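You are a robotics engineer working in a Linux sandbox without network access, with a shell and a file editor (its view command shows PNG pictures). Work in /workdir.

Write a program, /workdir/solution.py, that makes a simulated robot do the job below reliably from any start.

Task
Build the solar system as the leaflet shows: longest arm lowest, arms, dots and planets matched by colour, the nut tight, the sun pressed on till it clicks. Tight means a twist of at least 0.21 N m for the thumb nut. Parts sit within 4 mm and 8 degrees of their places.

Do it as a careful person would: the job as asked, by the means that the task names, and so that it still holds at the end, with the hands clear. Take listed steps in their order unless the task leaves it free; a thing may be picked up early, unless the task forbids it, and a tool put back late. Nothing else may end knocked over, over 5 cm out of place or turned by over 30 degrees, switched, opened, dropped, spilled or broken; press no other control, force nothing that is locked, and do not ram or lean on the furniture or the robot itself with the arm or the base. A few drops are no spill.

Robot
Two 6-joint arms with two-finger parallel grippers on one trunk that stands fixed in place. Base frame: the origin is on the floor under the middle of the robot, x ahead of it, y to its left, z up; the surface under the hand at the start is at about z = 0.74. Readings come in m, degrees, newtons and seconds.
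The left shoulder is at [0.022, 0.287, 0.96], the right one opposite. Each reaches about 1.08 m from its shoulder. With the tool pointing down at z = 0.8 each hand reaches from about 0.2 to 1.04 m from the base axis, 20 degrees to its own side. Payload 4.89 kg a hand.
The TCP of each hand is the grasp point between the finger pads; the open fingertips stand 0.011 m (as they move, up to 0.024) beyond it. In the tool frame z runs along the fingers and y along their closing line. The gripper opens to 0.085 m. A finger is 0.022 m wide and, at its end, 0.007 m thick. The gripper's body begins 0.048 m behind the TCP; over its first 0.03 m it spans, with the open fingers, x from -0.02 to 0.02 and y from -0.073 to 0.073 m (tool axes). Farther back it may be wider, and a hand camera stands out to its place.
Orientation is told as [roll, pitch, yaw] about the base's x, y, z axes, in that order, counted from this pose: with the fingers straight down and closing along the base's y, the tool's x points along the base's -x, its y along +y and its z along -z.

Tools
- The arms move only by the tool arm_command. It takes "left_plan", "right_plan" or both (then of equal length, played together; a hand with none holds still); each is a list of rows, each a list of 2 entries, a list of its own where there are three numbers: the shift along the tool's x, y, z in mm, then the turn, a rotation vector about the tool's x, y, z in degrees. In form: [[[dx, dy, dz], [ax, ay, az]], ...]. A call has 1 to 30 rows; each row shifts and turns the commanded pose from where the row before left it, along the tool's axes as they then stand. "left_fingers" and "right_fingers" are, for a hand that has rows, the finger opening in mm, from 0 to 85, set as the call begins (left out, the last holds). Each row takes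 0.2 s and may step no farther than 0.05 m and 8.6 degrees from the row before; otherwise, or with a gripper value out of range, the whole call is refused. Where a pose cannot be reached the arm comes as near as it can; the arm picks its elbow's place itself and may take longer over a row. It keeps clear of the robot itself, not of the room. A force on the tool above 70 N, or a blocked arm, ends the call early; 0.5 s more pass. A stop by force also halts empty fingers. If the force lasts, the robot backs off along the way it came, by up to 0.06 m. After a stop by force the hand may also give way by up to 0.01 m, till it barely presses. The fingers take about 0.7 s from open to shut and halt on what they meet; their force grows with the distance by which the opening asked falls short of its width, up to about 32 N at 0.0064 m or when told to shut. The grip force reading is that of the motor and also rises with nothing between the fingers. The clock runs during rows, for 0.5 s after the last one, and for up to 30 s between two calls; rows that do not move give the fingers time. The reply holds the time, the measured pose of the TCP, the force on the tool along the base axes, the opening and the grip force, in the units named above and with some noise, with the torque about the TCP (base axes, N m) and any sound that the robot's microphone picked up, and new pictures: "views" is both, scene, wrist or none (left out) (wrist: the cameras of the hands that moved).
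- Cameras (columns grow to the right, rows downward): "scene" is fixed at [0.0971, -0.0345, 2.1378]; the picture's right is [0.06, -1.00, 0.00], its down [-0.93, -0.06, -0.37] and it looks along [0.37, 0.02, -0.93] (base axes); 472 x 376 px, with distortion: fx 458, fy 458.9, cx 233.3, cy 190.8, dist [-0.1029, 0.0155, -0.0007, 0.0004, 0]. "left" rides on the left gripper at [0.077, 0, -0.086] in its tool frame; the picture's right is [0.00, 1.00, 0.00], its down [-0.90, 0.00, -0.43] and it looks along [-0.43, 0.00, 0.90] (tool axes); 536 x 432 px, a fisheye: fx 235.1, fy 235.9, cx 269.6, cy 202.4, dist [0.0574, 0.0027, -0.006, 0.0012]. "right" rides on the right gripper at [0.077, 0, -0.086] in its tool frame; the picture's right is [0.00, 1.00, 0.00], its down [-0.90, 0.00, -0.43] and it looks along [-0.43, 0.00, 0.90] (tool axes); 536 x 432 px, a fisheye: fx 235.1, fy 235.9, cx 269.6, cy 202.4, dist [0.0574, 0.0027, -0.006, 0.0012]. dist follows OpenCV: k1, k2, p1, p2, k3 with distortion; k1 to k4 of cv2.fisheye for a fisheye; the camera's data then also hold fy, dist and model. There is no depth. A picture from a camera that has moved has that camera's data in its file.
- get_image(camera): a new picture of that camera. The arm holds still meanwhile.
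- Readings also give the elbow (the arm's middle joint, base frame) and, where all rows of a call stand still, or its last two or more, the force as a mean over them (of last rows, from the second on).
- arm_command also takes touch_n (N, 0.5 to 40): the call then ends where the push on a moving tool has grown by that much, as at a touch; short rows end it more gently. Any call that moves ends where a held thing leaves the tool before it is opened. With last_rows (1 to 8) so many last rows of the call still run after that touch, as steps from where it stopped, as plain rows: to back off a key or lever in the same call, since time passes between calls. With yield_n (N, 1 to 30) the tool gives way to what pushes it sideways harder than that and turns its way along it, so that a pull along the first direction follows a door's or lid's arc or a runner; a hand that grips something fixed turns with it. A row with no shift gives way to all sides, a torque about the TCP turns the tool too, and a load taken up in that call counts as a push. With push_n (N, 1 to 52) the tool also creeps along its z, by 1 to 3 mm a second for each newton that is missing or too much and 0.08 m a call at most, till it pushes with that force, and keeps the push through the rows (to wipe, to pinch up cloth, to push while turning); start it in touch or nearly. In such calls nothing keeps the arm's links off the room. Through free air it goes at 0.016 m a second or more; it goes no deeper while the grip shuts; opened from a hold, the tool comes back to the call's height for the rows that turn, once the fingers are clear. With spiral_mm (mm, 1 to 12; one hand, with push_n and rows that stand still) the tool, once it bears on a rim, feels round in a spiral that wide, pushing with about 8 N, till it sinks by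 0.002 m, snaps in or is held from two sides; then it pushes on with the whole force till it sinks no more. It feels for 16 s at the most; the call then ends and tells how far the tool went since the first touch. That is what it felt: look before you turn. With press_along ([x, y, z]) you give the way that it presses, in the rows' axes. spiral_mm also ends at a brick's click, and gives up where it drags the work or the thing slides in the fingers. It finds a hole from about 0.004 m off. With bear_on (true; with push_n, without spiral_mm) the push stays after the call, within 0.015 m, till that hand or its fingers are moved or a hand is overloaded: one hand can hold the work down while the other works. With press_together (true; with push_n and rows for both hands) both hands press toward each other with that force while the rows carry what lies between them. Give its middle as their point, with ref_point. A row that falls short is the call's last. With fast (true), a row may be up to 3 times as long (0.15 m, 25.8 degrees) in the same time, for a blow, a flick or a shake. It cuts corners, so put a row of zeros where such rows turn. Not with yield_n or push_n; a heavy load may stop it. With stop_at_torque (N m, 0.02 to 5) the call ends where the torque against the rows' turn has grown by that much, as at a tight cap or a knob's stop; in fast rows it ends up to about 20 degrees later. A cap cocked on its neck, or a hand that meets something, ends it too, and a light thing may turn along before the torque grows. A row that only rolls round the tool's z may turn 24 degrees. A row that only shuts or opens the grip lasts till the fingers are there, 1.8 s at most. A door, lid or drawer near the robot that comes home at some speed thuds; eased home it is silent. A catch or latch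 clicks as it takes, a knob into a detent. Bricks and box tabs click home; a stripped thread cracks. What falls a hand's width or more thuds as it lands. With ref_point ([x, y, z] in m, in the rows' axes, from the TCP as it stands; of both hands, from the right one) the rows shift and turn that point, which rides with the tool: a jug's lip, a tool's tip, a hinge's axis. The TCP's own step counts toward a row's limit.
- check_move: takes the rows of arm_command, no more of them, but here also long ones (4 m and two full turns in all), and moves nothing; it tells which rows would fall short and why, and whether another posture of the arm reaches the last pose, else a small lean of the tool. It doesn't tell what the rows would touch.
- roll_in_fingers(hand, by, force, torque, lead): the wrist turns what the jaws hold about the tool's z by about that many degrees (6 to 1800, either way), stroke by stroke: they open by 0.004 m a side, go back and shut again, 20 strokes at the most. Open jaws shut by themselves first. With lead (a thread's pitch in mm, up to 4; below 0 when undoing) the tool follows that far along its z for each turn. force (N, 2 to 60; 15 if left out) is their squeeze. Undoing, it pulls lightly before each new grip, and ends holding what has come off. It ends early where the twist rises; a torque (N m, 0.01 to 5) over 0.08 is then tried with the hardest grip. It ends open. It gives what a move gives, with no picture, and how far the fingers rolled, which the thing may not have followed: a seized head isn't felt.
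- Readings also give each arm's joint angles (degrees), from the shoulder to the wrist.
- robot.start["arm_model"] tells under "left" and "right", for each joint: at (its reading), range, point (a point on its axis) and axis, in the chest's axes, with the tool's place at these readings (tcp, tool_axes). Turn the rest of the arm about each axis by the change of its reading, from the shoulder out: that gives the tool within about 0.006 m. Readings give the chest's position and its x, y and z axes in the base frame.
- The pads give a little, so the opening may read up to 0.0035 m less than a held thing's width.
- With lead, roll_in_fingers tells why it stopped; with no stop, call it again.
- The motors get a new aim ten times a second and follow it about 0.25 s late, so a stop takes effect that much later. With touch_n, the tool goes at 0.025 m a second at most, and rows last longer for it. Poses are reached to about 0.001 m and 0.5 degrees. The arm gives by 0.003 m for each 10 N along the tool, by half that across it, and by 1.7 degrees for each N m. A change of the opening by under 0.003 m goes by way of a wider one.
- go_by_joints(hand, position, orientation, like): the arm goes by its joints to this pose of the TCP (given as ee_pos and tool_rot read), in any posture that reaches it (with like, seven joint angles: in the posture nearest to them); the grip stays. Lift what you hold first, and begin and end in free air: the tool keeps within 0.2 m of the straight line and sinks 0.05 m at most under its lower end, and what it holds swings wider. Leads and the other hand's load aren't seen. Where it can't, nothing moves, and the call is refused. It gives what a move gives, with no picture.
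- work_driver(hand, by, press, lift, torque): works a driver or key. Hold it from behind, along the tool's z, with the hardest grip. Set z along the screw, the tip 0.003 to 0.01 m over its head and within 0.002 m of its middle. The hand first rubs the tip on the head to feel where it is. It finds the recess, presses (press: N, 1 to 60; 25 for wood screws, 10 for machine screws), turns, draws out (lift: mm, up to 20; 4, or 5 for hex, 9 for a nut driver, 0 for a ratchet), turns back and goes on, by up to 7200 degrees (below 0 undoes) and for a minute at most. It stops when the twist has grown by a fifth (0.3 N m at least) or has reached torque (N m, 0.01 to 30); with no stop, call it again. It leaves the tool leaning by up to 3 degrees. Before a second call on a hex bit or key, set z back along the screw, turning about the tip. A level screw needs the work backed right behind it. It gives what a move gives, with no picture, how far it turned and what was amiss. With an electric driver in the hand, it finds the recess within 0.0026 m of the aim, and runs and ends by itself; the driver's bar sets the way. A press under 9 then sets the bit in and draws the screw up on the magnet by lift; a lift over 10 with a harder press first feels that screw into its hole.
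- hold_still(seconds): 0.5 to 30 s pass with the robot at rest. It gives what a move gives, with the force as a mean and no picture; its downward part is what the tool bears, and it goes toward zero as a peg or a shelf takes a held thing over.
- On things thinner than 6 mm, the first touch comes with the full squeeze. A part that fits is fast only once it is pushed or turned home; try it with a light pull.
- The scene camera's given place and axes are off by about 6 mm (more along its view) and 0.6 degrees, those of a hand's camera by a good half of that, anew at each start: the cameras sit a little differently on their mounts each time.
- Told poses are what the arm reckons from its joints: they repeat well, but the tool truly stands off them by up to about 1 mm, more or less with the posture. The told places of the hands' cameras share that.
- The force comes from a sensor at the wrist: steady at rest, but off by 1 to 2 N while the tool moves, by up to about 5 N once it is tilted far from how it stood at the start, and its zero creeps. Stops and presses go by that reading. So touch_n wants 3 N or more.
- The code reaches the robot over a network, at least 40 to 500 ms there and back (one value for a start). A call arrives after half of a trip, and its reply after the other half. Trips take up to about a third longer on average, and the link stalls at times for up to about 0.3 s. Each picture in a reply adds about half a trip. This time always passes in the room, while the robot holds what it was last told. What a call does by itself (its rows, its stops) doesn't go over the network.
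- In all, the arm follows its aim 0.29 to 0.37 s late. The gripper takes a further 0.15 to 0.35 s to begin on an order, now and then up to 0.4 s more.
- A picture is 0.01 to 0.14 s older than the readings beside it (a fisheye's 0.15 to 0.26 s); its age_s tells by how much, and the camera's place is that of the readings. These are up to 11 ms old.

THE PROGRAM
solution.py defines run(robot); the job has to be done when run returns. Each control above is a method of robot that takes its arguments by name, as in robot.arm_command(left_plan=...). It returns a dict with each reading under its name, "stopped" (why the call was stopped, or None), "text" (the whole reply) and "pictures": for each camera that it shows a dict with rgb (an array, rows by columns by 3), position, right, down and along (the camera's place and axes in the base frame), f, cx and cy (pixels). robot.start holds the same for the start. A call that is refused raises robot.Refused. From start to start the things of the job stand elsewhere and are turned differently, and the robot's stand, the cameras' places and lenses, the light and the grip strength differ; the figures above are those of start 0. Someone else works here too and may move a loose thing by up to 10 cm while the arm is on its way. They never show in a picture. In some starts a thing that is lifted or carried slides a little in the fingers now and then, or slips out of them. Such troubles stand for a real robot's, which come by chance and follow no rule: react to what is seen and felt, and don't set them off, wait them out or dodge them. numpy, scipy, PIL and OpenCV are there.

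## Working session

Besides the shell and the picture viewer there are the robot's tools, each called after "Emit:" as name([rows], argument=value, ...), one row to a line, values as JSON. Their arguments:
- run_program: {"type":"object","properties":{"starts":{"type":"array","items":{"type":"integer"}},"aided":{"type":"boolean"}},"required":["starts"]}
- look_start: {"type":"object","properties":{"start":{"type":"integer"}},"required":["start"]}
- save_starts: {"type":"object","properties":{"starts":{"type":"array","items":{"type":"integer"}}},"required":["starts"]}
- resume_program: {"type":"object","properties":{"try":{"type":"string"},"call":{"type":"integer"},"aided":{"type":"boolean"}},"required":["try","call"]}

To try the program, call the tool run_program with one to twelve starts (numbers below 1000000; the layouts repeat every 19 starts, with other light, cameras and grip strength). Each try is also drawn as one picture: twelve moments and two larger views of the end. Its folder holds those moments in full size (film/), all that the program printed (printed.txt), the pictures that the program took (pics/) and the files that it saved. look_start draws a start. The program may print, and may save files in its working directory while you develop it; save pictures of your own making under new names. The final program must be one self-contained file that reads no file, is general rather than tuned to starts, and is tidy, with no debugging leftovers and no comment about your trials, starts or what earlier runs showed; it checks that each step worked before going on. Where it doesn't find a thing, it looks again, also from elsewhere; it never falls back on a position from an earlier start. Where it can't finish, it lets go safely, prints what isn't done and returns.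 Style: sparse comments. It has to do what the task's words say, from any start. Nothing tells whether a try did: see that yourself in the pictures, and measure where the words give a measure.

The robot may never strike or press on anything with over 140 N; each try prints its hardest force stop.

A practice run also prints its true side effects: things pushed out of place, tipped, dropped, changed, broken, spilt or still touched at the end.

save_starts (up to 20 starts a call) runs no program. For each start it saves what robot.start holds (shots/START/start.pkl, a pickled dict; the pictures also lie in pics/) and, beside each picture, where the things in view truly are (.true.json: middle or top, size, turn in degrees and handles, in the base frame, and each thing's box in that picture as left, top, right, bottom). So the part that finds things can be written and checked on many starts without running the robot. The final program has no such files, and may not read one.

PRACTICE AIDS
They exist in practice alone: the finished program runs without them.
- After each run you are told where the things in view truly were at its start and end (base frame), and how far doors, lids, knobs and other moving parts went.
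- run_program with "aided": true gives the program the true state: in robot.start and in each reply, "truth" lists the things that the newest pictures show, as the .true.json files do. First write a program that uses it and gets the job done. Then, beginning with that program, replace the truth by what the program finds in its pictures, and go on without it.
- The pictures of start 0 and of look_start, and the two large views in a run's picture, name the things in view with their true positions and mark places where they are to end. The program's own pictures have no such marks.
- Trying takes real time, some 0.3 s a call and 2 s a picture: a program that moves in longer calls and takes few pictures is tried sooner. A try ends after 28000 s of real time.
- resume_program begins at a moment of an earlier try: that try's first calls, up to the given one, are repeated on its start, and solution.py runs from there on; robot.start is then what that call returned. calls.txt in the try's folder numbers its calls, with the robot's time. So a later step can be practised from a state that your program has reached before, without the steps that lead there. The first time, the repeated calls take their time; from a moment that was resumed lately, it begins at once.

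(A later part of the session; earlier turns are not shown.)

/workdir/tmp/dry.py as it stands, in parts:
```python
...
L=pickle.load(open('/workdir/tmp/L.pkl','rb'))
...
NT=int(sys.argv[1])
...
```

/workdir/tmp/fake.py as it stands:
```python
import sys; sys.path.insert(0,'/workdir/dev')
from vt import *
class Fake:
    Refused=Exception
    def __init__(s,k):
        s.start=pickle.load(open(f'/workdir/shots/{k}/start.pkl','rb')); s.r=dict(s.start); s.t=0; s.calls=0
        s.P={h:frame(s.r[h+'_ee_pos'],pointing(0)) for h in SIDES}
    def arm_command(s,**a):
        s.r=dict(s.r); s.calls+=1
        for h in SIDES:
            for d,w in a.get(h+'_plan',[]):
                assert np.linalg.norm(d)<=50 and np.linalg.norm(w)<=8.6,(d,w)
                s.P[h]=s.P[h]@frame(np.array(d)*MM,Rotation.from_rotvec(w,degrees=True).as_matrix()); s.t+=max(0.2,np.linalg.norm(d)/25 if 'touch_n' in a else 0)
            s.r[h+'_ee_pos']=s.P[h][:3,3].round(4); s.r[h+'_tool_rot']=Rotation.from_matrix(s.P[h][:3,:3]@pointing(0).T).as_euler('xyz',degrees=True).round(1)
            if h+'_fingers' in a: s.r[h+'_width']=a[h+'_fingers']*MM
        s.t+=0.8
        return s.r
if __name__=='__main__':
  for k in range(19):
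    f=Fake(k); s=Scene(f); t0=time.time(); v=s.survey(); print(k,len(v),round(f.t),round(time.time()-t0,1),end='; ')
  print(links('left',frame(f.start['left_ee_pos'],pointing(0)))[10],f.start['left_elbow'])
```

Emit:
run_program(starts=[0,1,12,15], aided=true)

```text
start 0: the program ran to its end; ended at 1979 s after 789 calls; force stops 0; side effects: solar saturn is still touched; picture: runs/010_start0/film.png
truly, at the start (base frame, m): solar system base middle [0.715, 0.05, 0.818], turned -90.0 degrees; purple planet arm middle [0.704, 0.406, 0.806], turned 75.0 degrees; model neptune middle [0.674, -0.083, 0.755], turned -90.0 degrees; teal planet arm middle [0.551, 0.179, 0.8], turned -101.0 degrees; model uranus middle [0.526, 0.035, 0.755], turned -155.0 degrees; yellow planet arm middle [0.866, 0.326, 0.794], turned -24.0 degrees; model saturn middle [0.775, -0.171, 0.768], turned -72.0 degrees; planet ring middle [0.691, -0.361, 0.757], turned -54.0 degrees; orange planet arm middle [0.555, 0.361, 0.788], turned 101.0 degrees; model jupiter middle [0.798, -0.074, 0.761], turned 98.0 degrees; red planet arm middle [0.75, 0.2, 0.782], turned -141.0 degrees; model mars middle [0.704, -0.149, 0.75], turned -49.0 degrees; blue planet arm middle [0.552, -0.264, 0.776], turned -77.0 degrees; model earth middle [0.672, -0.459, 0.752], turned 130.0 degrees; white planet arm middle [0.643, -0.278, 0.77], turned 173.0 degrees; model venus middle [0.497, -0.354, 0.752], turned -34.0 degrees
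truly, at the end (base frame, m): solar system base middle [0.788, 0.055, 0.818], turned -92.0 degrees; purple planet arm middle [0.785, -0.026, 0.828], turned -92.0 degrees; model neptune middle [0.782, -0.117, 0.9], turned -45.0 degrees; teal planet arm middle [0.841, 0.104, 0.834], turned 43.0 degrees; model uranus middle [0.9, 0.16, 0.9], turned -50.0 degrees; yellow planet arm middle [0.725, 0.056, 0.84], turned 179.0 degrees; model saturn middle [0.507, -0.13, 1.014], turned 26.0 degrees; planet ring middle [0.691, -0.361, 0.757], turned -54.0 degrees; orange planet arm middle [0.825, 0.015, 0.846], turned -47.0 degrees; model jupiter middle [0.635, -0.202, 0.761], turned -157.0 degrees; red planet arm middle [0.79, 0.1, 0.852], turned 88.0 degrees; model mars middle [0.791, 0.154, 0.894], turned -63.0 degrees; blue planet arm middle [0.761, 0.029, 0.858], turned -137.0 degrees; model earth middle [0.727, -0.003, 0.896], turned 174.0 degrees; white planet arm middle [0.817, 0.053, 0.863], turned -2.0 degrees; model venus middle [0.855, 0.052, 0.896], turned -65.0 degrees
 inspect 1.00 dark 0.32 [0.32 0.71 0.28] [0.04 0.04 1.  ]
[622 1603]  hold neptune 0.98/0.98 [0.01 0.08 0.01] [0. 0. 0.]
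[622 1603]  seated purple arm 0.70 [ 0.02  0.13 -0.15] [ 0.62 -0.22  0.43]
[624 1606]  hold neptune 0.90/0.91 [-0.    0.1   0.02] [0. 0. 0.]
[624 1606]  seated purple arm 0.71 [0.4  0.71 0.2 ] [ 0.6  -0.17  0.28]
[625 1608] mount neptune cost 0.8 tilt -3
[626 1612]  down [0. 0. 0.] left 0.3 [-1.  -0.6  2.4]
[629 1616]  seated neptune 0.89 [ 1.33 -0.07 -0.63] [0. 0. 0.]
[632 1628] hole from above None 0.01
[634 1636] hole from above None 0.03
[634 1636] pick uranus left mount cost 1.7 tilt 20 share 1.00
[639 1647]  hold uranus 0.98/0.99 [-0.39 -0.46  0.33] [0. 0. 0.]
[642 1656]  inspect 0.93 dark 0.35 [-0.93 -0.62  0.96] [-0.37 -0.04  0.93]
[645 1665]  hold uranus 1.00/1.00 [-0.13  0.    0.12] [0. 0. 0.]
[645 1665]  seated teal arm 0.75 [ 0.21 -0.09 -0.24] [ 0.   -0.06 -0.14]
[647 1668]  hold uranus 0.89/0.89 [-0.15 -0.01  0.08] [0. 0. 0.]
[647 1668]  seated teal arm 0.76 [ 0.17 -0.07 -0.09] [-0.2  -0.06 -0.28]
[648 1670] mount uranus cost 1.3 tilt 22
[649 1673]  down [0. 0. 0.] left 4.3 [-1.1  2.   1.9]
[652 1680]  down [2. 0. 0.] left -0.7 [-1.6  0.7  3.1]
[655 1684]  seated uranus 0.89 [ 1.03 -0.55 -0.68] [0. 0. 0.]
[658 1694] hole from above None 0.01
[660 1702] hole from above None 0.04
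[662 1719] hole from above None 0.0
[664 1726] hole from above None 0.01
[664 1726] pick saturn right aside cost 4.0 tilt 35 share 0.67
[669 1738]  hold saturn 0.67/0.67 [ 0.37 -1.4  -1.32] [-0.01 -0.74 -0.02]
[672 1746]  inspect 0.75 dark 0.38 [ 0.59 -0.26  1.24] [-0.62  0.04  0.79]
[675 1754]  hold saturn 1.00/1.00 [ 1.1  -0.14 -0.55] [-0.    0.23  0.  ]
[675 1754]  seated yellow arm 0.00 [0. 0. 0.] [0. 0. 0.]
[675 1754] TROUBLE yellow arm is not seen at its place
[704 1811]  hold saturn 1.00/1.00 [ 0.    0.01 -0.17] [-0.   -0.01  0.  ]
[704 1811]  seated yellow arm 0.06 [-1.03  0.06 -0.61] [-0.26 -0.45  3.89]
[704 1811] TROUBLE yellow arm is not seen at its place
[733 1867]  hold saturn 1.00/1.00 [-0.08 -0.02 -0.04] [-0.   -0.14 -0.  ]
[733 1867]  seated yellow arm 0.05 [-0.75 -0.04  0.  ] [ 0.31 -0.09  2.75]
[733 1867] TROUBLE yellow arm is not seen at its place
[762 1928]  hold saturn 1.00/1.00 [-0.18 -0.01 -0.  ] [-0.   -0.14 -0.  ]
[762 1928]  seated yellow arm 0.17 [-0.48 -0.26 -0.23] [ 0.13 -0.07  2.56]
[762 1928] TROUBLE yellow arm is not seen at its place
[789 1979] Stopped: too many tries with saturn. Not done: saturn, jupiter, ring, sun.

start 1: the program ran to its end; ended at 1757 s after 655 calls; force stops 0; side effects: solar jupiter is still touched; picture: runs/010_start1/film.png
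truly, at the start (base frame, m): solar system base middle [0.505, -0.004, 0.818], turned 92.0 degrees; purple planet arm middle [0.525, 0.312, 0.806], turned 93.0 degrees; model neptune middle [0.644, -0.308, 0.765], turned -155.0 degrees; teal planet arm middle [0.394, 0.239, 0.8], turned 104.0 degrees; model uranus middle [0.69, -0.498, 0.755], turned 54.0 degrees; yellow planet arm middle [0.719, 0.226, 0.794], turned -102.0 degrees; model saturn middle [0.473, -0.423, 0.758], turned 92.0 degrees; planet ring middle [0.477, -0.36, 0.757], turned -55.0 degrees; orange planet arm middle [0.47, 0.298, 0.788], turned 92.0 degrees; model jupiter middle [0.557, -0.142, 0.761], turned 161.0 degrees; red planet arm middle [0.633, 0.33, 0.782], turned 92.0 degrees; model mars middle [0.699, -0.176, 0.75], turned -131.0 degrees; blue planet arm middle [0.377, -0.275, 0.776], turned -78.0 degrees; model earth middle [0.763, -0.061, 0.752], turned -44.0 degrees; white planet arm middle [0.462, -0.246, 0.77], turned -77.0 degrees; model venus middle [0.757, -0.448, 0.752], turned 134.0 degrees
truly, at the end (base frame, m): solar system base middle [0.504, -0.003, 0.818], turned 92.0 degrees; purple planet arm middle [0.501, 0.078, 0.828], turned 92.0 degrees; model neptune middle [0.498, 0.169, 0.9], turned -127.0 degrees; teal planet arm middle [0.454, -0.055, 0.834], turned -133.0 degrees; model uranus middle [0.398, -0.115, 0.9], turned 115.0 degrees; yellow planet arm middle [0.567, -0.001, 0.84], turned 2.0 degrees; model saturn middle [0.64, 0.002, 0.903], turned -163.0 degrees; planet ring middle [0.477, -0.36, 0.757], turned -55.0 degrees; orange planet arm middle [0.464, 0.034, 0.846], turned 137.0 degrees; model jupiter middle [0.499, -0.129, 1.016], turned 122.0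 degrees; red planet arm middle [0.505, -0.048, 0.852], turned -88.0 degrees; model mars middle [0.507, -0.102, 0.894], turned -102.0 degrees; blue planet arm middle [0.529, 0.024, 0.858], turned 47.0 degrees; model earth middle [0.561, 0.058, 0.896], turned 1.0 degrees; white planet arm middle [0.474, -0.003, 0.863], turned -178.0 degrees; model venus middle [0.436, -0.005, 0.896], turned 163.0 degrees
us right mount cost 0.7 tilt -0 share 0.96
[491 1400]  hold uranus 0.99/1.00 [-0.38  0.88 -0.02] [0. 0. 0.]
[494 1410]  inspect 0.96 dark 0.30 [-0.96 -0.85  0.41] [0.   0.06 1.  ]
[497 1420]  hold uranus 0.87/0.90 [ 0.07  0.13 -0.2 ] [0. 0. 0.]
[497 1420]  seated teal arm 0.86 [-0.24  0.04 -0.11] [ 0.59  0.1  -0.22]
[499 1423]  hold uranus 0.92/0.92 [ 0.22  0.07 -0.17] [0. 0. 0.]
[499 1423]  seated teal arm 0.83 [-0.02  0.34  0.04] [ 0.44  0.23 -0.3 ]
[500 1425] mount uranus cost 0.3 tilt -3
[501 1428]  down [0. 0. 0.] left 0.6 [ 1.  -0.2  0.6]
[504 1433]  seated uranus 0.92 [ 1.13 -0.44  0.09] [0. 0. 0.]
[506 1438] hole from above None 0.01
[508 1445] hole from above None 0.02
[508 1445] pick saturn right mount cost 1.1 tilt -0 share 0.95
[513 1456]  hold saturn 0.98/0.99 [ 0.05  0.49 -0.38] [-0.01 -1.87 -0.01]
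[516 1466]  inspect 0.87 dark 0.28 [ 1.45 -2.81 -0.45] [0.05 0.01 1.  ]
[519 1476]  hold saturn 0.97/0.97 [0.21 0.02 0.09] [-0.04 -2.02 -0.  ]
[519 1476]  seated yellow arm 0.75 [-0.45  0.04 -0.07] [-0.46 -0.21 -0.48]
[521 1479]  hold saturn 0.91/0.90 [-0.11 -0.05  0.12] [-0.02 -0.46 -0.  ]
[521 1479]  seated yellow arm 0.74 [ 0.38 -0.16  0.19] [-0.54  0.   -0.17]
[522 1481] mount saturn cost 0.6 tilt -1
[523 1485]  down [0. 0. 0.] left -0.6 [ 0.3 -0.2  1.2]
[526 1490]  seated saturn 0.94 [ 0.06 -0.51 -0.53] [ 0.67 -0.58  0.01]
[528 1494] hole from above None 0.02
[530 1500] hole from above None 0.03
[530 1500] pick jupiter right mount cost 0.9 tilt 20 share 1.00
[535 1511]  hold jupiter 1.00/1.00 [ 0.4   0.54 -0.68] [0. 0. 0.]
[538 1521]  inspect 0.94 dark 0.32 [-1.15  0.16 -0.39] [-0.37  0.03  0.93]
[541 1530]  hold jupiter 1.00/1.00 [ 0.17 -0.06 -0.34] [0. 0. 0.]
[541 1530]  seated orange arm 0.34 [-0.74  1.03 -0.7 ] [-0.35  0.49  2.23]
[541 1530] TROUBLE orange arm is not seen at its place
[570 1591]  hold jupiter 0.99/0.99 [-0.08  0.02 -0.06] [0. 0. 0.]
[570 1591]  seated orange arm 0.21 [-0.95  1.   -0.75] [ 0.02  0.07 -1.01]
[570 1591] TROUBLE orange arm is not seen at its place
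[599 1647]  hold jupiter 1.00/1.00 [-0.02 -0.03 -0.06] [0. 0. 0.]
[599 1647]  seated orange arm 0.27 [-0.83  0.95 -0.72] [-0.48  0.59  2.73]
[599 1647] TROUBLE orange arm is not seen at its place
[628 1704]  hold jupiter 0.99/0.99 [-0.05  0.06 -0.06] [0. 0. 0.]
[628 1704]  seated orange arm 0.35 [-1.3   0.98 -1.17] [ 0.05 -0.52  2.54]
[628 1704] TROUBLE orange arm is not seen at its place
[655 1757] Stopped: too many tries with jupiter. Not done: jupiter, ring, sun.

start 12: the program ran to its end; ended at 496 s after 196 calls; force stops 0; side effects: none; picture: runs/010_start12/film.png
truly, at the start (base frame, m): solar system base middle [0.681, 0.032, 0.818], turned 94.0 degrees; purple planet arm middle [0.627, 0.411, 0.806], turned 95.0 degrees; model neptune middle [0.843, -0.008, 0.755], turned -17.0 degrees; teal planet arm middle [0.49, 0.4, 0.8], turned 73.0 degrees; model uranus middle [0.833, 0.106, 0.755], turned -30.0 degrees; yellow planet arm middle [0.85, 0.316, 0.794], turned 156.0 degrees; model saturn middle [0.828, -0.122, 0.758], turned -14.0 degrees; planet ring middle [0.555, -0.348, 0.757], turned -93.0 degrees; orange planet arm middle [0.569, 0.342, 0.788], turned 86.0 degrees; model jupiter middle [0.592, -0.441, 0.761], turned -50.0 degrees; red planet arm middle [0.63, 0.18, 0.782], turned -151.0 degrees; model mars middle [0.767, -0.393, 0.76], turned 25.0 degrees; blue planet arm middle [0.626, -0.146, 0.776], turned 81.0 degrees; model earth middle [0.557, -0.28, 0.752], turned 108.0 degrees; white planet arm middle [0.491, -0.208, 0.77], turned -90.0 degrees; model venus middle [0.848, -0.345, 0.752], turned 45.0 degrees
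truly, at the end (base frame, m): solar system base middle [0.681, 0.031, 0.818], turned 94.0 degrees; purple planet arm middle [0.673, 0.114, 0.828], turned 95.0 degrees; model neptune middle [0.843, -0.008, 0.755], turned -17.0 degrees; teal planet arm middle [0.631, -0.027, 0.83], turned -131.0 degrees; model uranus middle [0.833, 0.106, 0.755], turned -30.0 degrees; yellow planet arm middle [0.747, 0.036, 0.841], turned 5.0 degrees; model saturn middle [0.828, -0.122, 0.758], turned -14.0 degrees; planet ring middle [0.555, -0.348, 0.757], turned -93.0 degrees; orange planet arm middle [0.637, 0.069, 0.848], turned 139.0 degrees; model jupiter middle [0.592, -0.441, 0.761], turned -50.0 degrees; red planet arm middle [0.507, 0.283, 0.751], turned -94.0 degrees; model mars middle [0.767, -0.393, 0.76], turned 25.0 degrees; blue planet arm middle [0.626, -0.146, 0.776], turned 81.0 degrees; model earth middle [0.557, -0.28, 0.752], turned 108.0 degrees; white planet arm middle [0.491, -0.208, 0.77], turned -90.0 degrees; model venus middle [0.848, -0.345, 0.752], turned 45.0 degrees
 0.85/0.83 [-0.48 -0.26  1.36] [0.37 2.56 0.12]
[86 224]  hold teal arm 0.85/0.86 [0.44 0.08 0.3 ] [ 0.05  2.06 -0.03]
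[88 227]  hold teal arm 0.86/0.85 [ 0.22 -0.04  0.  ] [-0.02  1.23 -0.03]
[89 228] mount teal arm cost 1.0 tilt 39
[92 244]  down 0 left 0.5 [ 0.1 -9.3  2.9]
[95 250]  seated teal arm 0.87 [-0.18 -0.24 -0.02] [0.43 0.09 0.09]
[99 260] pick yellow arm left mount cost 3.8 tilt -37 share 0.93
[104 270]  hold yellow arm 0.99/0.98 [-0.47  0.17 -0.09] [-0.26  0.14 -0.48]
[106 278]  hold yellow arm 0.99/1.00 [-0.    0.2   0.15] [ 0.05 -0.15 -0.02]
[108 281]  hold yellow arm 0.98/0.98 [-0.05  0.05  0.13] [-0.03 -0.1   0.06]
[109 283] mount yellow arm cost 2.1 tilt -37
[111 296]  down 0 left -0.1 [-3.7  1.8  4.9]
[114 301]  seated yellow arm 0.92 [-0.53 -0.99  0.56] [ 0.19 -0.14  0.76]
[118 314] pick orange arm left mount cost 1.7 tilt 35 share 0.94
[123 325]  hold orange arm 0.98/0.97 [-0.68 -0.1   0.51] [-0.37  0.11  0.56]
[125 330]  hold orange arm 0.92/0.93 [-0.2   0.07 -0.  ] [-0.34 -0.23  0.51]
[127 332]  hold orange arm 0.92/0.92 [-0.09 -0.01  0.06] [-0.01 -0.26  0.03]
[128 334] mount orange arm cost 0.9 tilt 35
[130 346]  down 0 left 1.9 [-6.9  5.   3.8]
[133 351]  seated orange arm 0.91 [-0.51 -0.4   0.12] [-0.07 -0.01  0.09]
[137 366] pick red arm left aside cost 1.3 tilt 55 share 0.77
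[142 376]  hold red arm 0.66/0.82 [-1.62  0.29 -0.12] [  0.03 -11.27  -1.65]
[142 376] TROUBLE no clear way for the left hand
[171 437]  hold red arm 0.60/0.94 [-1.91  0.12  0.44] [ 1.29 -9.72 -1.22]
[172 439] aside red arm [0.55 0.34 0.78] cost 1.4 tilt 11
[178 456] moved red arm 0.5103990939267465 (np.float64(0.0), 0.0)
[180 461] moved red arm 0.310692817878295 (np.float64(0.0), 1.7075472925031877e-06)
[182 465] moved red arm 0.4035570169525449 (np.float64(0.0), 1.2074182697257333e-06)
[184 469] moved red arm 0.3507309179385717 (np.float64(0.0), 0.0)
[186 474] moved red arm 0.3624711920598325 (np.float64(0.0), 0.0)
[188 478] moved red arm 0.34290703039125703 (np.float64(0.0), 1.2074182697257333e-06)
[190 482] moved red arm 0.32689558808093067 (np.float64(0.0), 0.0)
[192 487] moved red arm 0.43946362443700326 (np.float64(0.0), 0.0)
[194 491] moved red arm 0.32068336833678135 (np.float64(0.0), 1.7075472925031877e-06)
[196 495] moved red arm 0.33387587994188256 (np.float64(0.0), 0.0)
[196 495] Stopped: too many tries with red arm. Not done: red arm, blue arm, white arm, grey arm, nut, mars, earth, venus, mercury, neptune, uranus, saturn, jupiter, ring, sun.

start 15: the program ran to its end; ended at 464 s after 224 calls; force stops 0; side effects: solar arm neptune is still touched; picture: runs/010_start15/film.png
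truly, at the start (base frame, m): solar system base middle [0.549, -0.003, 0.818], turned 172.0 degrees; purple planet arm middle [0.503, 0.313, 0.806], turned 93.0 degrees; model neptune middle [0.574, -0.469, 0.755], turned -132.0 degrees; teal planet arm middle [0.427, 0.368, 0.8], turned 103.0 degrees; model uranus middle [0.676, -0.191, 0.755], turned 103.0 degrees; yellow planet arm middle [0.728, 0.237, 0.794], turned 50.0 degrees; model saturn middle [0.632, -0.365, 0.758], turned 127.0 degrees; planet ring middle [0.501, -0.4, 0.757], turned -106.0 degrees; orange planet arm middle [0.439, 0.15, 0.788], turned -14.0 degrees; model jupiter middle [0.516, -0.136, 0.761], turned -87.0 degrees; red planet arm middle [0.565, 0.223, 0.782], turned 93.0 degrees; model mars middle [0.756, -0.138, 0.75], turned -172.0 degrees; blue planet arm middle [0.367, -0.269, 0.776], turned -92.0 degrees; model earth middle [0.433, -0.133, 0.752], turned 94.0 degrees; white planet arm middle [0.462, -0.241, 0.77], turned -113.0 degrees; model venus middle [0.506, -0.468, 0.752], turned -33.0 degrees
truly, at the end (base frame, m): solar system base middle [0.549, -0.004, 0.818], turned 172.0 degrees; purple planet arm middle [0.41, -0.145, 1.001], turned -167.0 degrees; model neptune middle [0.574, -0.469, 0.755], turned -132.0 degrees; teal planet arm middle [0.427, 0.368, 0.8], turned 103.0 degrees; model uranus middle [0.676, -0.191, 0.755], turned 103.0 degrees; yellow planet arm middle [0.728, 0.237, 0.794], turned 50.0 degrees; model saturn middle [0.632, -0.365, 0.758], turned 127.0 degrees; planet ring middle [0.501, -0.4, 0.757], turned -106.0 degrees; orange planet arm middle [0.439, 0.15, 0.788], turned -14.0 degrees; model jupiter middle [0.516, -0.136, 0.761], turned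 -87.0 degrees; red planet arm middle [0.565, 0.223, 0.782], turned 93.0 degrees; model mars middle [0.756, -0.138, 0.75], turned -172.0 degrees; blue planet arm middle [0.367, -0.269, 0.776], turned -92.0 degrees; model earth middle [0.433, -0.133, 0.752], turned 94.0 degrees; white planet arm middle [0.462, -0.241, 0.77], turned -113.0 degrees; model venus middle [0.506, -0.468, 0.752], turned -33.0 degrees
[40 76] right 13 misfit 0.13 [ 2.48  1.88 -4.64]
[55 110] left 13 misfit 0.12 [-2.97  1.03 -0.41]
[60 147] pick purple arm right mount cost 4.2 tilt -37 share 0.90
[65 156]  hold purple arm 0.59/0.65 [-1.15  3.    3.72] [-1.8   3.39 -3.26]
[67 162]  hold purple arm 0.62/0.64 [0.12 0.09 0.25] [ 0.09 -0.04  0.06]
[69 164]  hold purple arm 0.62/0.63 [0.05 0.27 0.04] [ 0.06 -0.14  0.07]
[70 165] mount purple arm cost 1.7 tilt -40
[71 168]  down 0 left 131.4 [-0.9  1.   0.4]
[71 168] TROUBLE purple arm does not go down the post
[100 220]  hold purple arm 0.36/0.65 [-1.69 -1.4   1.79] [-0.71 -2.49 -0.78]
[102 222]  hold purple arm 0.67/0.65 [-0.03  0.02  0.2 ] [-0.26  0.45 -0.39]
[103 224] mount purple arm cost 1.5 tilt -38
[104 226]  down 0 left 130.3 [-1.5  0.2 -0.3]
[104 226] TROUBLE purple arm does not go down the post
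[133 280]  hold purple arm 0.34/0.61 [ 0.09 -0.11 -0.6 ] [ 0.69 -4.3  -1.02]
[135 282]  hold purple arm 0.62/0.62 [0.08 0.3  0.08] [ 0.07 -0.25  0.11]
[136 284] mount purple arm cost 2.6 tilt -34
[137 286]  down 0 left 130.1 [-1.3  1.2  0.3]
[137 286] TROUBLE purple arm does not go down the post
[166 342]  hold purple arm 0.31/0.60 [-0.04  0.46  0.7 ] [-0.27 -2.67 -1.3 ]
[168 348]  hold purple arm 0.67/0.67 [0.16 0.55 0.13] [-0.08 -0.21 -0.09]
[168 348] aside purple arm [ 0.72 -0.05  0.78] cost 2.6 tilt 2
[176 369] pick purple arm right mount cost 2.6 tilt 43 share 0.72
[181 379]  hold purple arm 0.92/0.90 [-1.73  0.75  4.33] [ 0.06  5.35 -0.22]
[183 385]  hold purple arm 0.88/0.87 [-0.29  0.22  0.37] [ 0.17  0.54 -0.02]
[185 387]  hold purple arm 0.87/0.87 [0.12 0.13 0.1 ] [0.11 0.94 0.01]
[186 388] mount purple arm cost 1.5 tilt 38
[187 395]  down 0 left 81.6 [ 3.3  1.4 -3.9]
[188 399]  down 0 left 54.7 [ 5.4 -1.1 -3.1]
[190 402]  down 2.5 left 57.3 [ 4.2  2.6 -0.5]
[193 411]  down -2.5 left 4.1 [1.  1.4 5.6]
[195 414]  down 5 left 3.6 [1.9 0.8 0.5]
[197 417]  down -5 left 5.1 [ 2.1  1.5 -0.8]
[197 417] TROUBLE purple arm does not go down the post
[224 464] Stopped: too many tries with purple arm. Not done: purple arm, teal arm, yellow arm, orange arm, red arm, blue arm, white arm, grey arm, nut, mars, earth, venus, mercury, neptune, uranus, saturn, jupiter, ring, sun.
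```

```bash
cd /workdir
grep -v -E "hole from|  hold|seated" runs/010_start0/printed.txt | cut -c1-330 | head -120
```

```text
[40 81] right 13 misfit 11.76 [-1.5   8.97 26.38]
[40 81] right 7 misfit 11.31 [-2.61  1.31  5.29]
[55 117] right 13 misfit 7.59 [ 4.23 10.58 18.62]
[55 117] right 7 misfit 0.09 [-2.6  -0.81  5.21]
[70 155] left 13 misfit 8.81 [ 31.12 -12.22  36.44]
[70 155] left 7 misfit 0.10 [ 2.85 -1.29 -2.2 ]
[75 195] pick jupiter right aside cost 0.9 tilt 20 share 1.00
[82 212] aside jupiter [ 0.64 -0.2   0.77] cost 2.1 tilt 0
[91 238] pick purple arm left mount cost 2.7 tilt 45 share 0.82
[102 263] mount purple arm cost 1.8 tilt 40
[105 279]  down 0 left 1.6 [ 6.1 -4.3  3.2]
[112 299] pick teal arm left mount cost 2.0 tilt 45 share 0.87
[123 324] mount teal arm cost 1.2 tilt 45
[126 340]  down 0 left 0.3 [-5.5  5.6  3.4]
[133 359] pick yellow arm left mount cost 3.0 tilt 35 share 0.91
[144 383] mount yellow arm cost 1.5 tilt 36
[146 396]  down 0 left 0.9 [ 3.5 -2.6  6. ]
[153 415] pick orange arm left mount cost 1.7 tilt 35 share 0.85
[164 440] mount orange arm cost 1.4 tilt 33
[166 452]  down 0 left 0.5 [3.4 2.2 6.6]
[173 471] pick red arm left mount cost 2.1 tilt 35 share 0.92
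[184 496] mount red arm cost 1.0 tilt 36
[186 507]  down 0 left 0.2 [-0.6 -4.8  4.5]
[194 527] pick blue arm right mount cost 2.4 tilt 35 share 0.94
[204 547] mount blue arm cost 1.5 tilt 36
[206 557]  down 0 left -0.0 [-1.8  0.4  3.8]
[213 576] pick white arm right mount cost 1.9 tilt 25 share 0.91
[224 600] mount white arm cost 1.3 tilt 27
[226 608]  down 0 left 0.9 [-5.1  0.7  5.9]
[233 626] pick grey arm right mount cost 1.5 tilt -0 share 0.83
[241 645] aside grey arm [0.58 0.16 0.77] cost 1.2 tilt 0
[250 671] pick grey arm left mount cost 1.4 tilt -0 share 0.84
[260 689] mount grey arm cost 1.0 tilt -1
[261 696]  down 0 left 0.1 [-2.2  0.6  5. ]
[269 719] pick nut right mount cost 1.8 tilt -1 share 0.86
[279 740] mount nut cost 1.2 tilt -1
[280 746]  nut left 9.1 [-0.7 -1.   0.8]
[281 812] time_s: 812.0
left_ee_pos: [0.4204, 0.4994, 1.0818]
left_tool_rot: [0.2, 0.1, -0.1]
left_wrist_force: [-1.3, -0.6, 1.1]
left_mean force: [-1.51, -0.72, 1.33]
left_ft_torque: [0.11, -0.19, -0.02]
left_width: 0.042
left_gripper_force: 0.0
left_joint angles: [-33.5, -20.1, 0.0, 115.2, 95.1, 90.2, -33.6]
left_elbow: [-0.058, 0.3331, 1.359]
right_ee_pos: [0.7871, 0.0551, 0.896]
right_tool_rot: [0.4, -0.2, -129.5]
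right_wrist_force: [-0.3, -1.3, 0.5]
right_mean force: [-0.22, -1.1, 0.08]
right_ft_torque: [0.17, -0.06, 0.01]
right_width: 0.0445
right_gripper_force: 0.0
right_joint angles: [24.4, 60.0, 0.0, 35.0, 95.0, 90.5, 153.9]
right_elbow: [0.3921, -0.2612, 1.172]
chest position: [0.0001, 0.0, 0.96]
chest axes: [[1.0, 0.0, 0.0], [0.0, 1.0, 0.0], [0.0, 0.0, 1.0]]
fingers rolled: 1040.0
strokes: 7 [-1.49  0.37  5.64]
[282 876] time_s: 876.0
left_ee_pos: [0.4204, 0.4994, 1.0818]
left_tool_rot: [0.2, 0.1, -0.1]
left_wrist_force: [-1.2, -0.2, 1.3]
left_mean force: [-1.18, -0.1, 1.36]
left_ft_torque: [0.05, -0.17, -0.02]
left_width: 0.042
left_gripper_force: 0.0
left_joint angles: [-33.5, -20.1, 0.0, 115.2, 95.1, 90.2, -33.6]
left_elbow: [-0.058, 0.3331, 1.359]
right_ee_pos: [0.7875, 0.0551, 0.8935]
right_tool_rot: [0.4, 0.1, -129.6]
right_wrist_force: [0.4, -1.3, 0.6]
right_mean force: [0.05, -0.97, 0.75]
right_ft_torque: [0.19, 0.04, 0.0]
right_width: 0.0445
right_gripper_force: 0.0
right_joint angles: [24.4, 59.8, 0.0, 35.8, 95.9, 90.3, 154.0]
right_elbow: [0.3919, -0.262, 1.174]
chest position: [0.0001, 0.0, 0.96]
chest axes: [[1.0, 0.0, 0.0], [0.0, 1.0, 0.0], [0.0, 0.0, 1.0]]
fingers rolled: 900.0
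strokes: 6 [-1.09  0.37  3.14]
[283 912] time_s: 911.9
left_ee_pos: [0.4204, 0.4994, 1.0818]
left_tool_rot: [0.2, 0.1, -0.1]
left_wrist_force: [-1.5, -0.4, 1.1]
left_mean force: [-1.82, -0.4, 1.2]
left_ft_torque: [0.09, -0.2, -0.03]
left_width: 0.042
left_gripper_force: 0.0
left_joint angles: [-33.5, -20.1, 0.0, 115.2, 95.1, 90.2, -33.6]
left_elbow: [-0.058, 0.3331, 1.359]
right_ee_pos: [0.7874, 0.0552, 0.8928]
right_tool_rot: [-0.4, 0.3, 49.9]
right_wrist_force: [-0.7, -0.8, 1.4]
right_mean force: [-0.76, -0.94, 0.9]
right_ft_torque: [0.11, -0.14, 0.0]
right_width: 0.0445
right_gripper_force: 0.1
right_joint angles: [24.4, 60.2, 0.0, 35.1, 95.2, 90.5, -25.5]
right_elbow: [0.393, -0.2611, 1.1708]
chest position: [0.0001, 0.0, 0.96]
chest axes: [[1.0, 0.0, 0.0], [0.0, 1.0, 0.0], [0.0, 0.0, 1.0]]
fingers rolled: 228.0
strokes: 4
stopped: the twist at the wrist rose to the torque asked for [-1.19  0.47  2.44]
[291 935] pick mars left mount cost 1.9 tilt 20 share 0.99
[299 955]  inspect 0.92 dark 0.30 [-1.06 -0.77  0.23] [-0.32  0.01  0.95]
[305 968] mount mars cost 0.8 tilt 19
[306 972]  down [0. 0. 0.] left 0.2 [-1.6 -0.3  2.6]
[314 993] pick earth right mount cost 1.3 tilt -0 share 0.78
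[322 1013]  inspect 0.59 dark 0.26 [0.21 0.7  0.29] [0.03 0.   1.  ]
[328 1027] mount earth cost 0.9 tilt -2
[329 1030]  down [0. 0. 0.] left 7.2 [-0.4 -1.6  1.3]
[332 1034]  down [2. 0. 0.] left 10.6 [-0.7 -0.9  1.2]
[335 1038]  down [1.   1.73 0.  ] left 10.7 [-0.2 -0.7  1.4]
[338 1044]  down [-1.    1.73  0.  ] left 7.2 [-0.4 -1.2  1.6]
[341 1049]  down [-2.  0.  0.] left 6.7 [ 0.2 -1.8  1.4]
[344 1054]  down [-1.   -1.73  0.  ] left 6.8 [-0.4 -0.2  1.1]
```

```bash
cd /workdir && grep -E "^\[" runs/010_start0/printed.txt | awk -F'[][ ]' '$2>328 && $2<622' | grep -v -E "  hold" | cut -c1-130; echo; grep -E "^\[|rolled|stopped" runs/010_start1/printed.txt | grep -v -E "  hold|hole from|time_s" | cut -c1-110 | head -90
```

```text
[329 1030]  down [0. 0. 0.] left 7.2 [-0.4 -1.6  1.3]
[332 1034]  down [2. 0. 0.] left 10.6 [-0.7 -0.9  1.2]
[335 1038]  down [1.   1.73 0.  ] left 10.7 [-0.2 -0.7  1.4]
[338 1044]  down [-1.    1.73  0.  ] left 7.2 [-0.4 -1.2  1.6]
[341 1049]  down [-2.  0.  0.] left 6.7 [ 0.2 -1.8  1.4]
[344 1054]  down [-1.   -1.73  0.  ] left 6.8 [-0.4 -0.2  1.1]
[347 1059]  down [ 1.   -1.73  0.  ] left 7.5 [-1.5 -0.3  1.1]
[347 1059] TROUBLE earth does not go on
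[376 1115]  seated blue arm 0.83 [-0.09 -0.08 -0.  ] [ 0.23  0.31 -0.73]
[378 1118]  seated blue arm 0.81 [-0.06 -0.03  0.02] [ 0.09  0.06 -0.7 ]
[379 1120] mount earth cost 0.9 tilt -2
[380 1122]  down [0. 0. 0.] left 6.9 [-1.8 -1.3  0.3]
[383 1126]  down [2. 0. 0.] left 11.0 [-1.3 -1.3  0.7]
[386 1131]  down [1.   1.73 0.  ] left 11.2 [-1.  -1.2  1.2]
[389 1136]  down [-1.    1.73  0.  ] left 8.7 [-0.9 -2.   1.2]
[392 1141]  down [-2.  0.  0.] left 4.9 [ 0.2 -0.9  0.9]
[395 1148]  down [-1.   -1.73  0.  ] left 2.1 [-1.1 -0.9  1.9]
[398 1152]  seated earth 0.58 [ 0.   -0.79  0.37] [0. 0. 0.]
[400 1159] hole from above None 0.0
[402 1166] hole from above None 0.01
[402 1166] pick venus right mount cost 1.7 tilt 20 share 1.00
[410 1186]  inspect 0.88 dark 0.44 [ 0.71  1.66 -0.53] [-0.36 -0.03  0.93]
[413 1195]  seated white arm 0.68 [-0.01 -0.24 -0.05] [-0.06  0.04 -0.75]
[415 1197]  seated white arm 0.72 [-0.45 -0.32  0.27] [-0.   -0.22 -0.63]
[416 1199] mount venus cost 1.4 tilt 21
[417 1203]  down [0. 0. 0.] left 1.4 [-0.7 -0.6  2. ]
[420 1207]  seated venus 0.83 [ 0.39 -0.32  0.7 ] [0. 0. 0.]
[422 1214] hole from above None -0.06
[424 1221] hole from above None -0.09
[424 1221] pick mercury right mount cost 1.7 tilt -0 share 0.83
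[432 1241]  inspect 0.72 dark 0.26 [ 1.14  0.53 -2.62] [ 0.13 -0.03  0.99]
[435 1251]  seated grey arm 0.59 [0.3  0.22 0.25] [ 0.17 -0.23 -0.03]
[437 1253]  seated grey arm 0.66 [0.48 0.01 0.42] [ 0.53 -0.38 -0.15]
[438 1255] mount mercury cost 1.3 tilt -8
[439 1257]  down [0. 0. 0.] left 11.7 [-1.8 -1.4  2. ]
[442 1261]  down [2. 0. 0.] left 12.0 [-1.7 -1.2  1.5]
[445 1266]  down [1.   1.73 0.  ] left 11.8 [-0.9 -0.8  1.4]
[448 1270]  down [-1.    1.73  0.  ] left 11.4 [-1.5 -1.4  1.1]
[451 1276]  down [-2.  0.  0.] left 2.8 [-1.9 -1.2  2.1]
[454 1280]  down [-1.   -1.73  0.  ] left 11.8 [-1.  -1.   0.8]
[457 1285]  down [ 1.   -1.73  0.  ] left 11.8 [-1.5 -0.5  1.5]
[457 1285] TROUBLE mercury does not go on
[486 1342]  seated grey arm 0.60 [0.33 0.3  0.21] [ 0.17 -0.44 -0.05]
[488 1345]  seated grey arm 0.65 [0.37 0.23 0.46] [ 0.5  -0.43 -0.08]
[489 1347] mount mercury cost 1.3 tilt -8
[490 1349]  down [0. 0. 0.] left 11.0 [-1.7 -0.6  0.8]
[493 1353]  down [2. 0. 0.] left 11.6 [-1.4 -0.9  1.5]
[496 1358]  down [1.   1.73 0.  ] left 11.6 [-0.9 -0.5  1.9]
[499 1362]  down [-1.    1.73  0.  ] left 9.6 [-1.7 -1.3  0.9]
[502 1368]  down [-2.  0.  0.] left 2.8 [-0.5 -0.8  1. ]
[505 1373]  down [-1.   -1.73  0.  ] left 11.2 [-1.  -0.8  0.9]
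[508 1377]  down [ 1.   -1.73  0.  ] left 11.3 [-1.1 -0.7  1.2]
[508 1377] TROUBLE mercury does not go on
[537 1437]  seated grey arm 0.60 [0.31 0.34 0.38] [ 0.39 -0.09  0.1 ]
[539 1440]  seated grey arm 0.65 [0.29 0.22 0.42] [ 0.64 -0.51 -0.17]
[540 1442] mount mercury cost 1.3 tilt -8
[541 1444]  down [0. 0. 0.] left 9.7 [-1.7 -0.4  1.2]
[544 1448]  down [2. 0. 0.] left 11.7 [-0.7 -0.4  1.4]
[547 1453]  down [1.   1.73 0.  ] left 11.5 [-0.6 -0.4  1.4]
[550 1458]  down [-1.    1.73  0.  ] left 8.8 [-1.2 -0.9  1.3]
[553 1463]  down [-2.  0.  0.] left 3.7 [-1.5 -0.6  0.8]
[556 1468]  down [-1.   -1.73  0.  ] left 8.7 [-1.5  0.1  1.2]
[559 1472]  down [ 1.   -1.73  0.  ] left 11.5 [-1.7 -1.2  1.7]
[559 1472] TROUBLE mercury does not go on
[588 1528]  seated grey arm 0.58 [ 0.07  0.13 -0.05] [ 0.26 -0.36 -0.49]
[590 1531]  seated grey arm 0.65 [0.27 0.04 0.36] [ 0.44 -0.36 -0.36]
[591 1533] mount mercury cost 1.3 tilt -8
[592 1535]  down [0. 0. 0.] left 9.6 [-1.7 -1.3  0.6]
[595 1539]  down [2. 0. 0.] left 11.5 [-1.1 -0.2  1.7]
[598 1544]  down [1.   1.73 0.  ] left 11.5 [-1.3 -1.   2. ]
[601 1549]  down [-1.    1.73  0.  ] left 8.9 [-1.2 -1.2  1.1]
[604 1555]  down [-2.  0.  0.] left 2.5 [-1.1 -0.4  2.1]
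[607 1560]  seated mercury 0.91 [0.38 0.01 0.44] [0. 0. 0.]
[609 1566] hole from above None -0.0
[611 1572] hole from above None 0.01
[611 1572] pick neptune right mount cost 1.4 tilt -0 share 1.00
[619 1593]  inspect 1.00 dark 0.32 [0.32 0.71 0.28] [0.04 0.04 1.  ]

[40 84] right 13 misfit 0.16 [-1.6   2.75  1.16]
[55 122] left 13 misfit 0.14 [-1.07  2.52  1.9 ]
[60 156] pick purple arm left mount cost 2.2 tilt 45 share 0.85
[70 176] mount purple arm cost 1.8 tilt 38
[73 192]  down 0 left -0.3 [ 5.9 -5.9  5.9]
[76 199]  seated purple arm 0.89 [ 0.05 -0.12  0.07] [-0.37 -0.05 -0.06]
[80 212] pick teal arm left mount cost 1.5 tilt 45 share 0.84
[90 234] mount teal arm cost 1.0 tilt 37
[91 241]  down 0 left 74.7 [-1.9  3.7 -3.2]
[92 242]  down 0 left 74.3 [-4.7  2.9 -1.1]
[94 246]  down 2.5 left 74.5 [-4.4  2.7 -0.5]
[96 249]  down -2.5 left 74.5 [-5.6 -1.4 -2.9]
[98 252]  down 5 left 75.4 [-1.9  1.1 -1.9]
[100 257]  down -5 left 58.2 [-0.5  1.6 -5.4]
[100 257] TROUBLE teal arm does not go down the post
[132 321] mount teal arm cost 1.8 tilt 33
[135 337]  down 0 left 1.6 [-3.1  2.8  0. ]
[138 342]  seated teal arm 0.80 [-0.08  0.49  0.16] [-0.74 -0.06  0.09]
[142 354] pick yellow arm left mount cost 1.8 tilt 45 share 0.85
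[153 381] mount yellow arm cost 0.9 tilt 43
[155 395]  down 0 left 0.6 [-3.3 -7.2  5.4]
[158 400]  seated yellow arm 0.84 [0.26 0.12 0.02] [-0.01  0.26 -0.07]
[162 414] pick orange arm left mount cost 1.4 tilt 35 share 0.90
[172 433] mount orange arm cost 0.8 tilt 36
[174 446]  down 0 left 0.3 [-5.6 -2.2  5.8]
[177 451]  seated orange arm 0.88 [-0.18  0.28  0.07] [-0.01  0.05 -0.04]
[181 464] pick red arm left mount cost 1.4 tilt 35 share 0.83
[192 488] mount red arm cost 0.9 tilt 33
[194 499]  down 0 left -0.9 [-6.5 -0.9  3.8]
[197 504]  seated red arm 0.85 [0.2  0.06 0.06] [-0.19 -0.04 -0.22]
[202 520] pick blue arm right mount cost 1.2 tilt 35 share 0.79
[213 546] mount blue arm cost 1.2 tilt 30
[215 556]  down 0 left -0.1 [2.3 2.  2.1]
[218 562]  seated blue arm 0.81 [ 0.52 -0.04  0.04] [-0.09 -0.1   0.01]
[222 575] pick white arm right mount cost 1.1 tilt 25 share 0.91
[233 601] mount white arm cost 0.8 tilt 30
[234 607]  down 0 left 14.7 [ 5.6 -3.1 -2.2]
[235 609]  down 0 left 14.6 [ 5.3 -4.  -0.2]
[237 612]  down 2.5 left 14.9 [ 8.  -0.1 -2.7]
[239 616]  down -2.5 left 17.2 [ 8.3 -2.5 -1.5]
[241 619]  down 5 left 18.7 [ 7.6 -1.6 -0.3]
[243 622]  down -5 left 20.3 [ 5.  -1.9 -0.2]
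[243 622] TROUBLE white arm does not go down the post
[276 692] mount white arm cost 0.7 tilt 30
[278 701]  down 0 left 1.6 [ 7.7 -6.1  6.3]
[281 706]  seated white arm 0.89 [ 0.27 -0.3   0.06] [ 0.11 -0.17 -0.13]
[286 723] pick grey arm right mount cost 0.8 tilt 25 share 0.89
[296 744] mount grey arm cost 0.6 tilt 30
[297 751]  down 0 left 1.9 [-5.7  2.6  1. ]
[300 756]  seated grey arm 0.81 [-0.17  0.41 -0.09] [-0.24 -0.14 -0.65]
[304 769] moved nut 0.05642765572606638 (np.float64(0.0), 0.0)
[308 781] pick nut right mount cost 0.9 tilt -2 share 0.85
[318 802] mount nut cost 0.4 tilt -2
[319 808]  nut left 8.2 [ 1.4  1.4 -0.3]
fingers rolled: 1030.0
fingers rolled: 900.0
fingers rolled: 226.0
stopped: the twist at the wrist rose to the torque asked for [0.45 0.59 2.23]
[325 983]  seated nut 0.77 [-0.76  0.03 -0.14] [2.28 0.19 0.01]
[329 994] pick mars right mount cost 0.8 tilt -0 share 0.96
[337 1015]  inspect 0.94 dark 0.31 [-1.05 -0.34 -0.07] [0.03 0.07 1.  ]
[340 1026]  seated red arm 0.68 [0.4  0.25 0.01] [ 0.32  0.35 -0.46]
[342 1029]  seated red arm 0.68 [0.45 0.36 0.22] [ 0.15  0.56 -0.38]
[343 1030] mount mars cost 0.4 tilt -4
[344 1034]  down [0. 0. 0.] left -0.1 [ 0.3 -0.6  3.2]
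[347 1039]  seated mars 0.95 [-0.13  0.33  0.03] [0. 0. 0.]
[351 1050] pick earth right mount cost 1.3 tilt -0 share 0.74
[359 1071]  inspect 0.50 dark 0.27 [-0.74 -0.17 -0.44] [-0.    0.02  1.  ]
[362 1082]  seated blue arm 0.80 [ 0.11  0.07 -0.14] [-0.67  0.18 -0.38]
[364 1084]  seated blue arm 0.80 [-0.04 -0.27 -0.33] [-0.65 -0.13 -0.24]
[365 1086] mount earth cost 0.5 tilt 1
[366 1090]  down [0. 0. 0.] left 0.9 [ 0.8 -0.2  1.2]
[369 1094]  seated earth 0.71 [ 0.86 -0.83  0.09] [0. 0. 0.]
[373 1106] pick venus right mount cost 0.9 tilt -0 share 1.00
[381 1126]  inspect 0.85 dark 0.35 [-0.57  0.23 -0.8 ] [-0.   -0.01  1.  ]
[384 1136]  seated white arm 0.86 [-0.12  0.08  0.  ] [ 0.31  0.02 -0.19]
[386 1139]  seated white arm 0.86 [-0.08  0.22  0.2 ] [0.34 0.25 0.04]
[387 1141] mount venus cost 0.3 tilt 1
[388 1144]  down [0. 0. 0.] left 1.3 [ 0.3 -0.2  0.7]
[391 1149]  seated venus 0.92 [-0.06  0.45  0.73] [0. 0. 0.]
[395 1163] pick mercury right mount cost 1.7 tilt 20 share 0.95
[403 1185]  inspect 0.83 dark 0.31 [-0.34  0.14  0.06] [-0.3  -0.05  0.95]
[406 1194]  seated grey arm 0.61 [-0.51  0.04 -0.21] [-0.13  0.09 -0.16]
[408 1196]  seated grey arm 0.53 [ 0.11 -0.32  0.11] [-0.01  0.11  0.51]
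[409 1198] mount mercury cost 0.5 tilt 18
[410 1201]  down [0. 0. 0.] left 3.3 [-3.1 -0.2  0.6]
[413 1206]  down [2. 0. 0.] left 10.0 [-2.2  0.2  1.4]
[416 1211]  down [1.   1.73 0.  ] left 8.8 [-2.5 -0.6  1.3]
[419 1216]  down [-1.    1.73  0.  ] left 5.9 [-2.1 -0.7  1.3]
[422 1223]  down [-2.  0.  0.] left 1.0 [-2.2  0.3  1.3]
```

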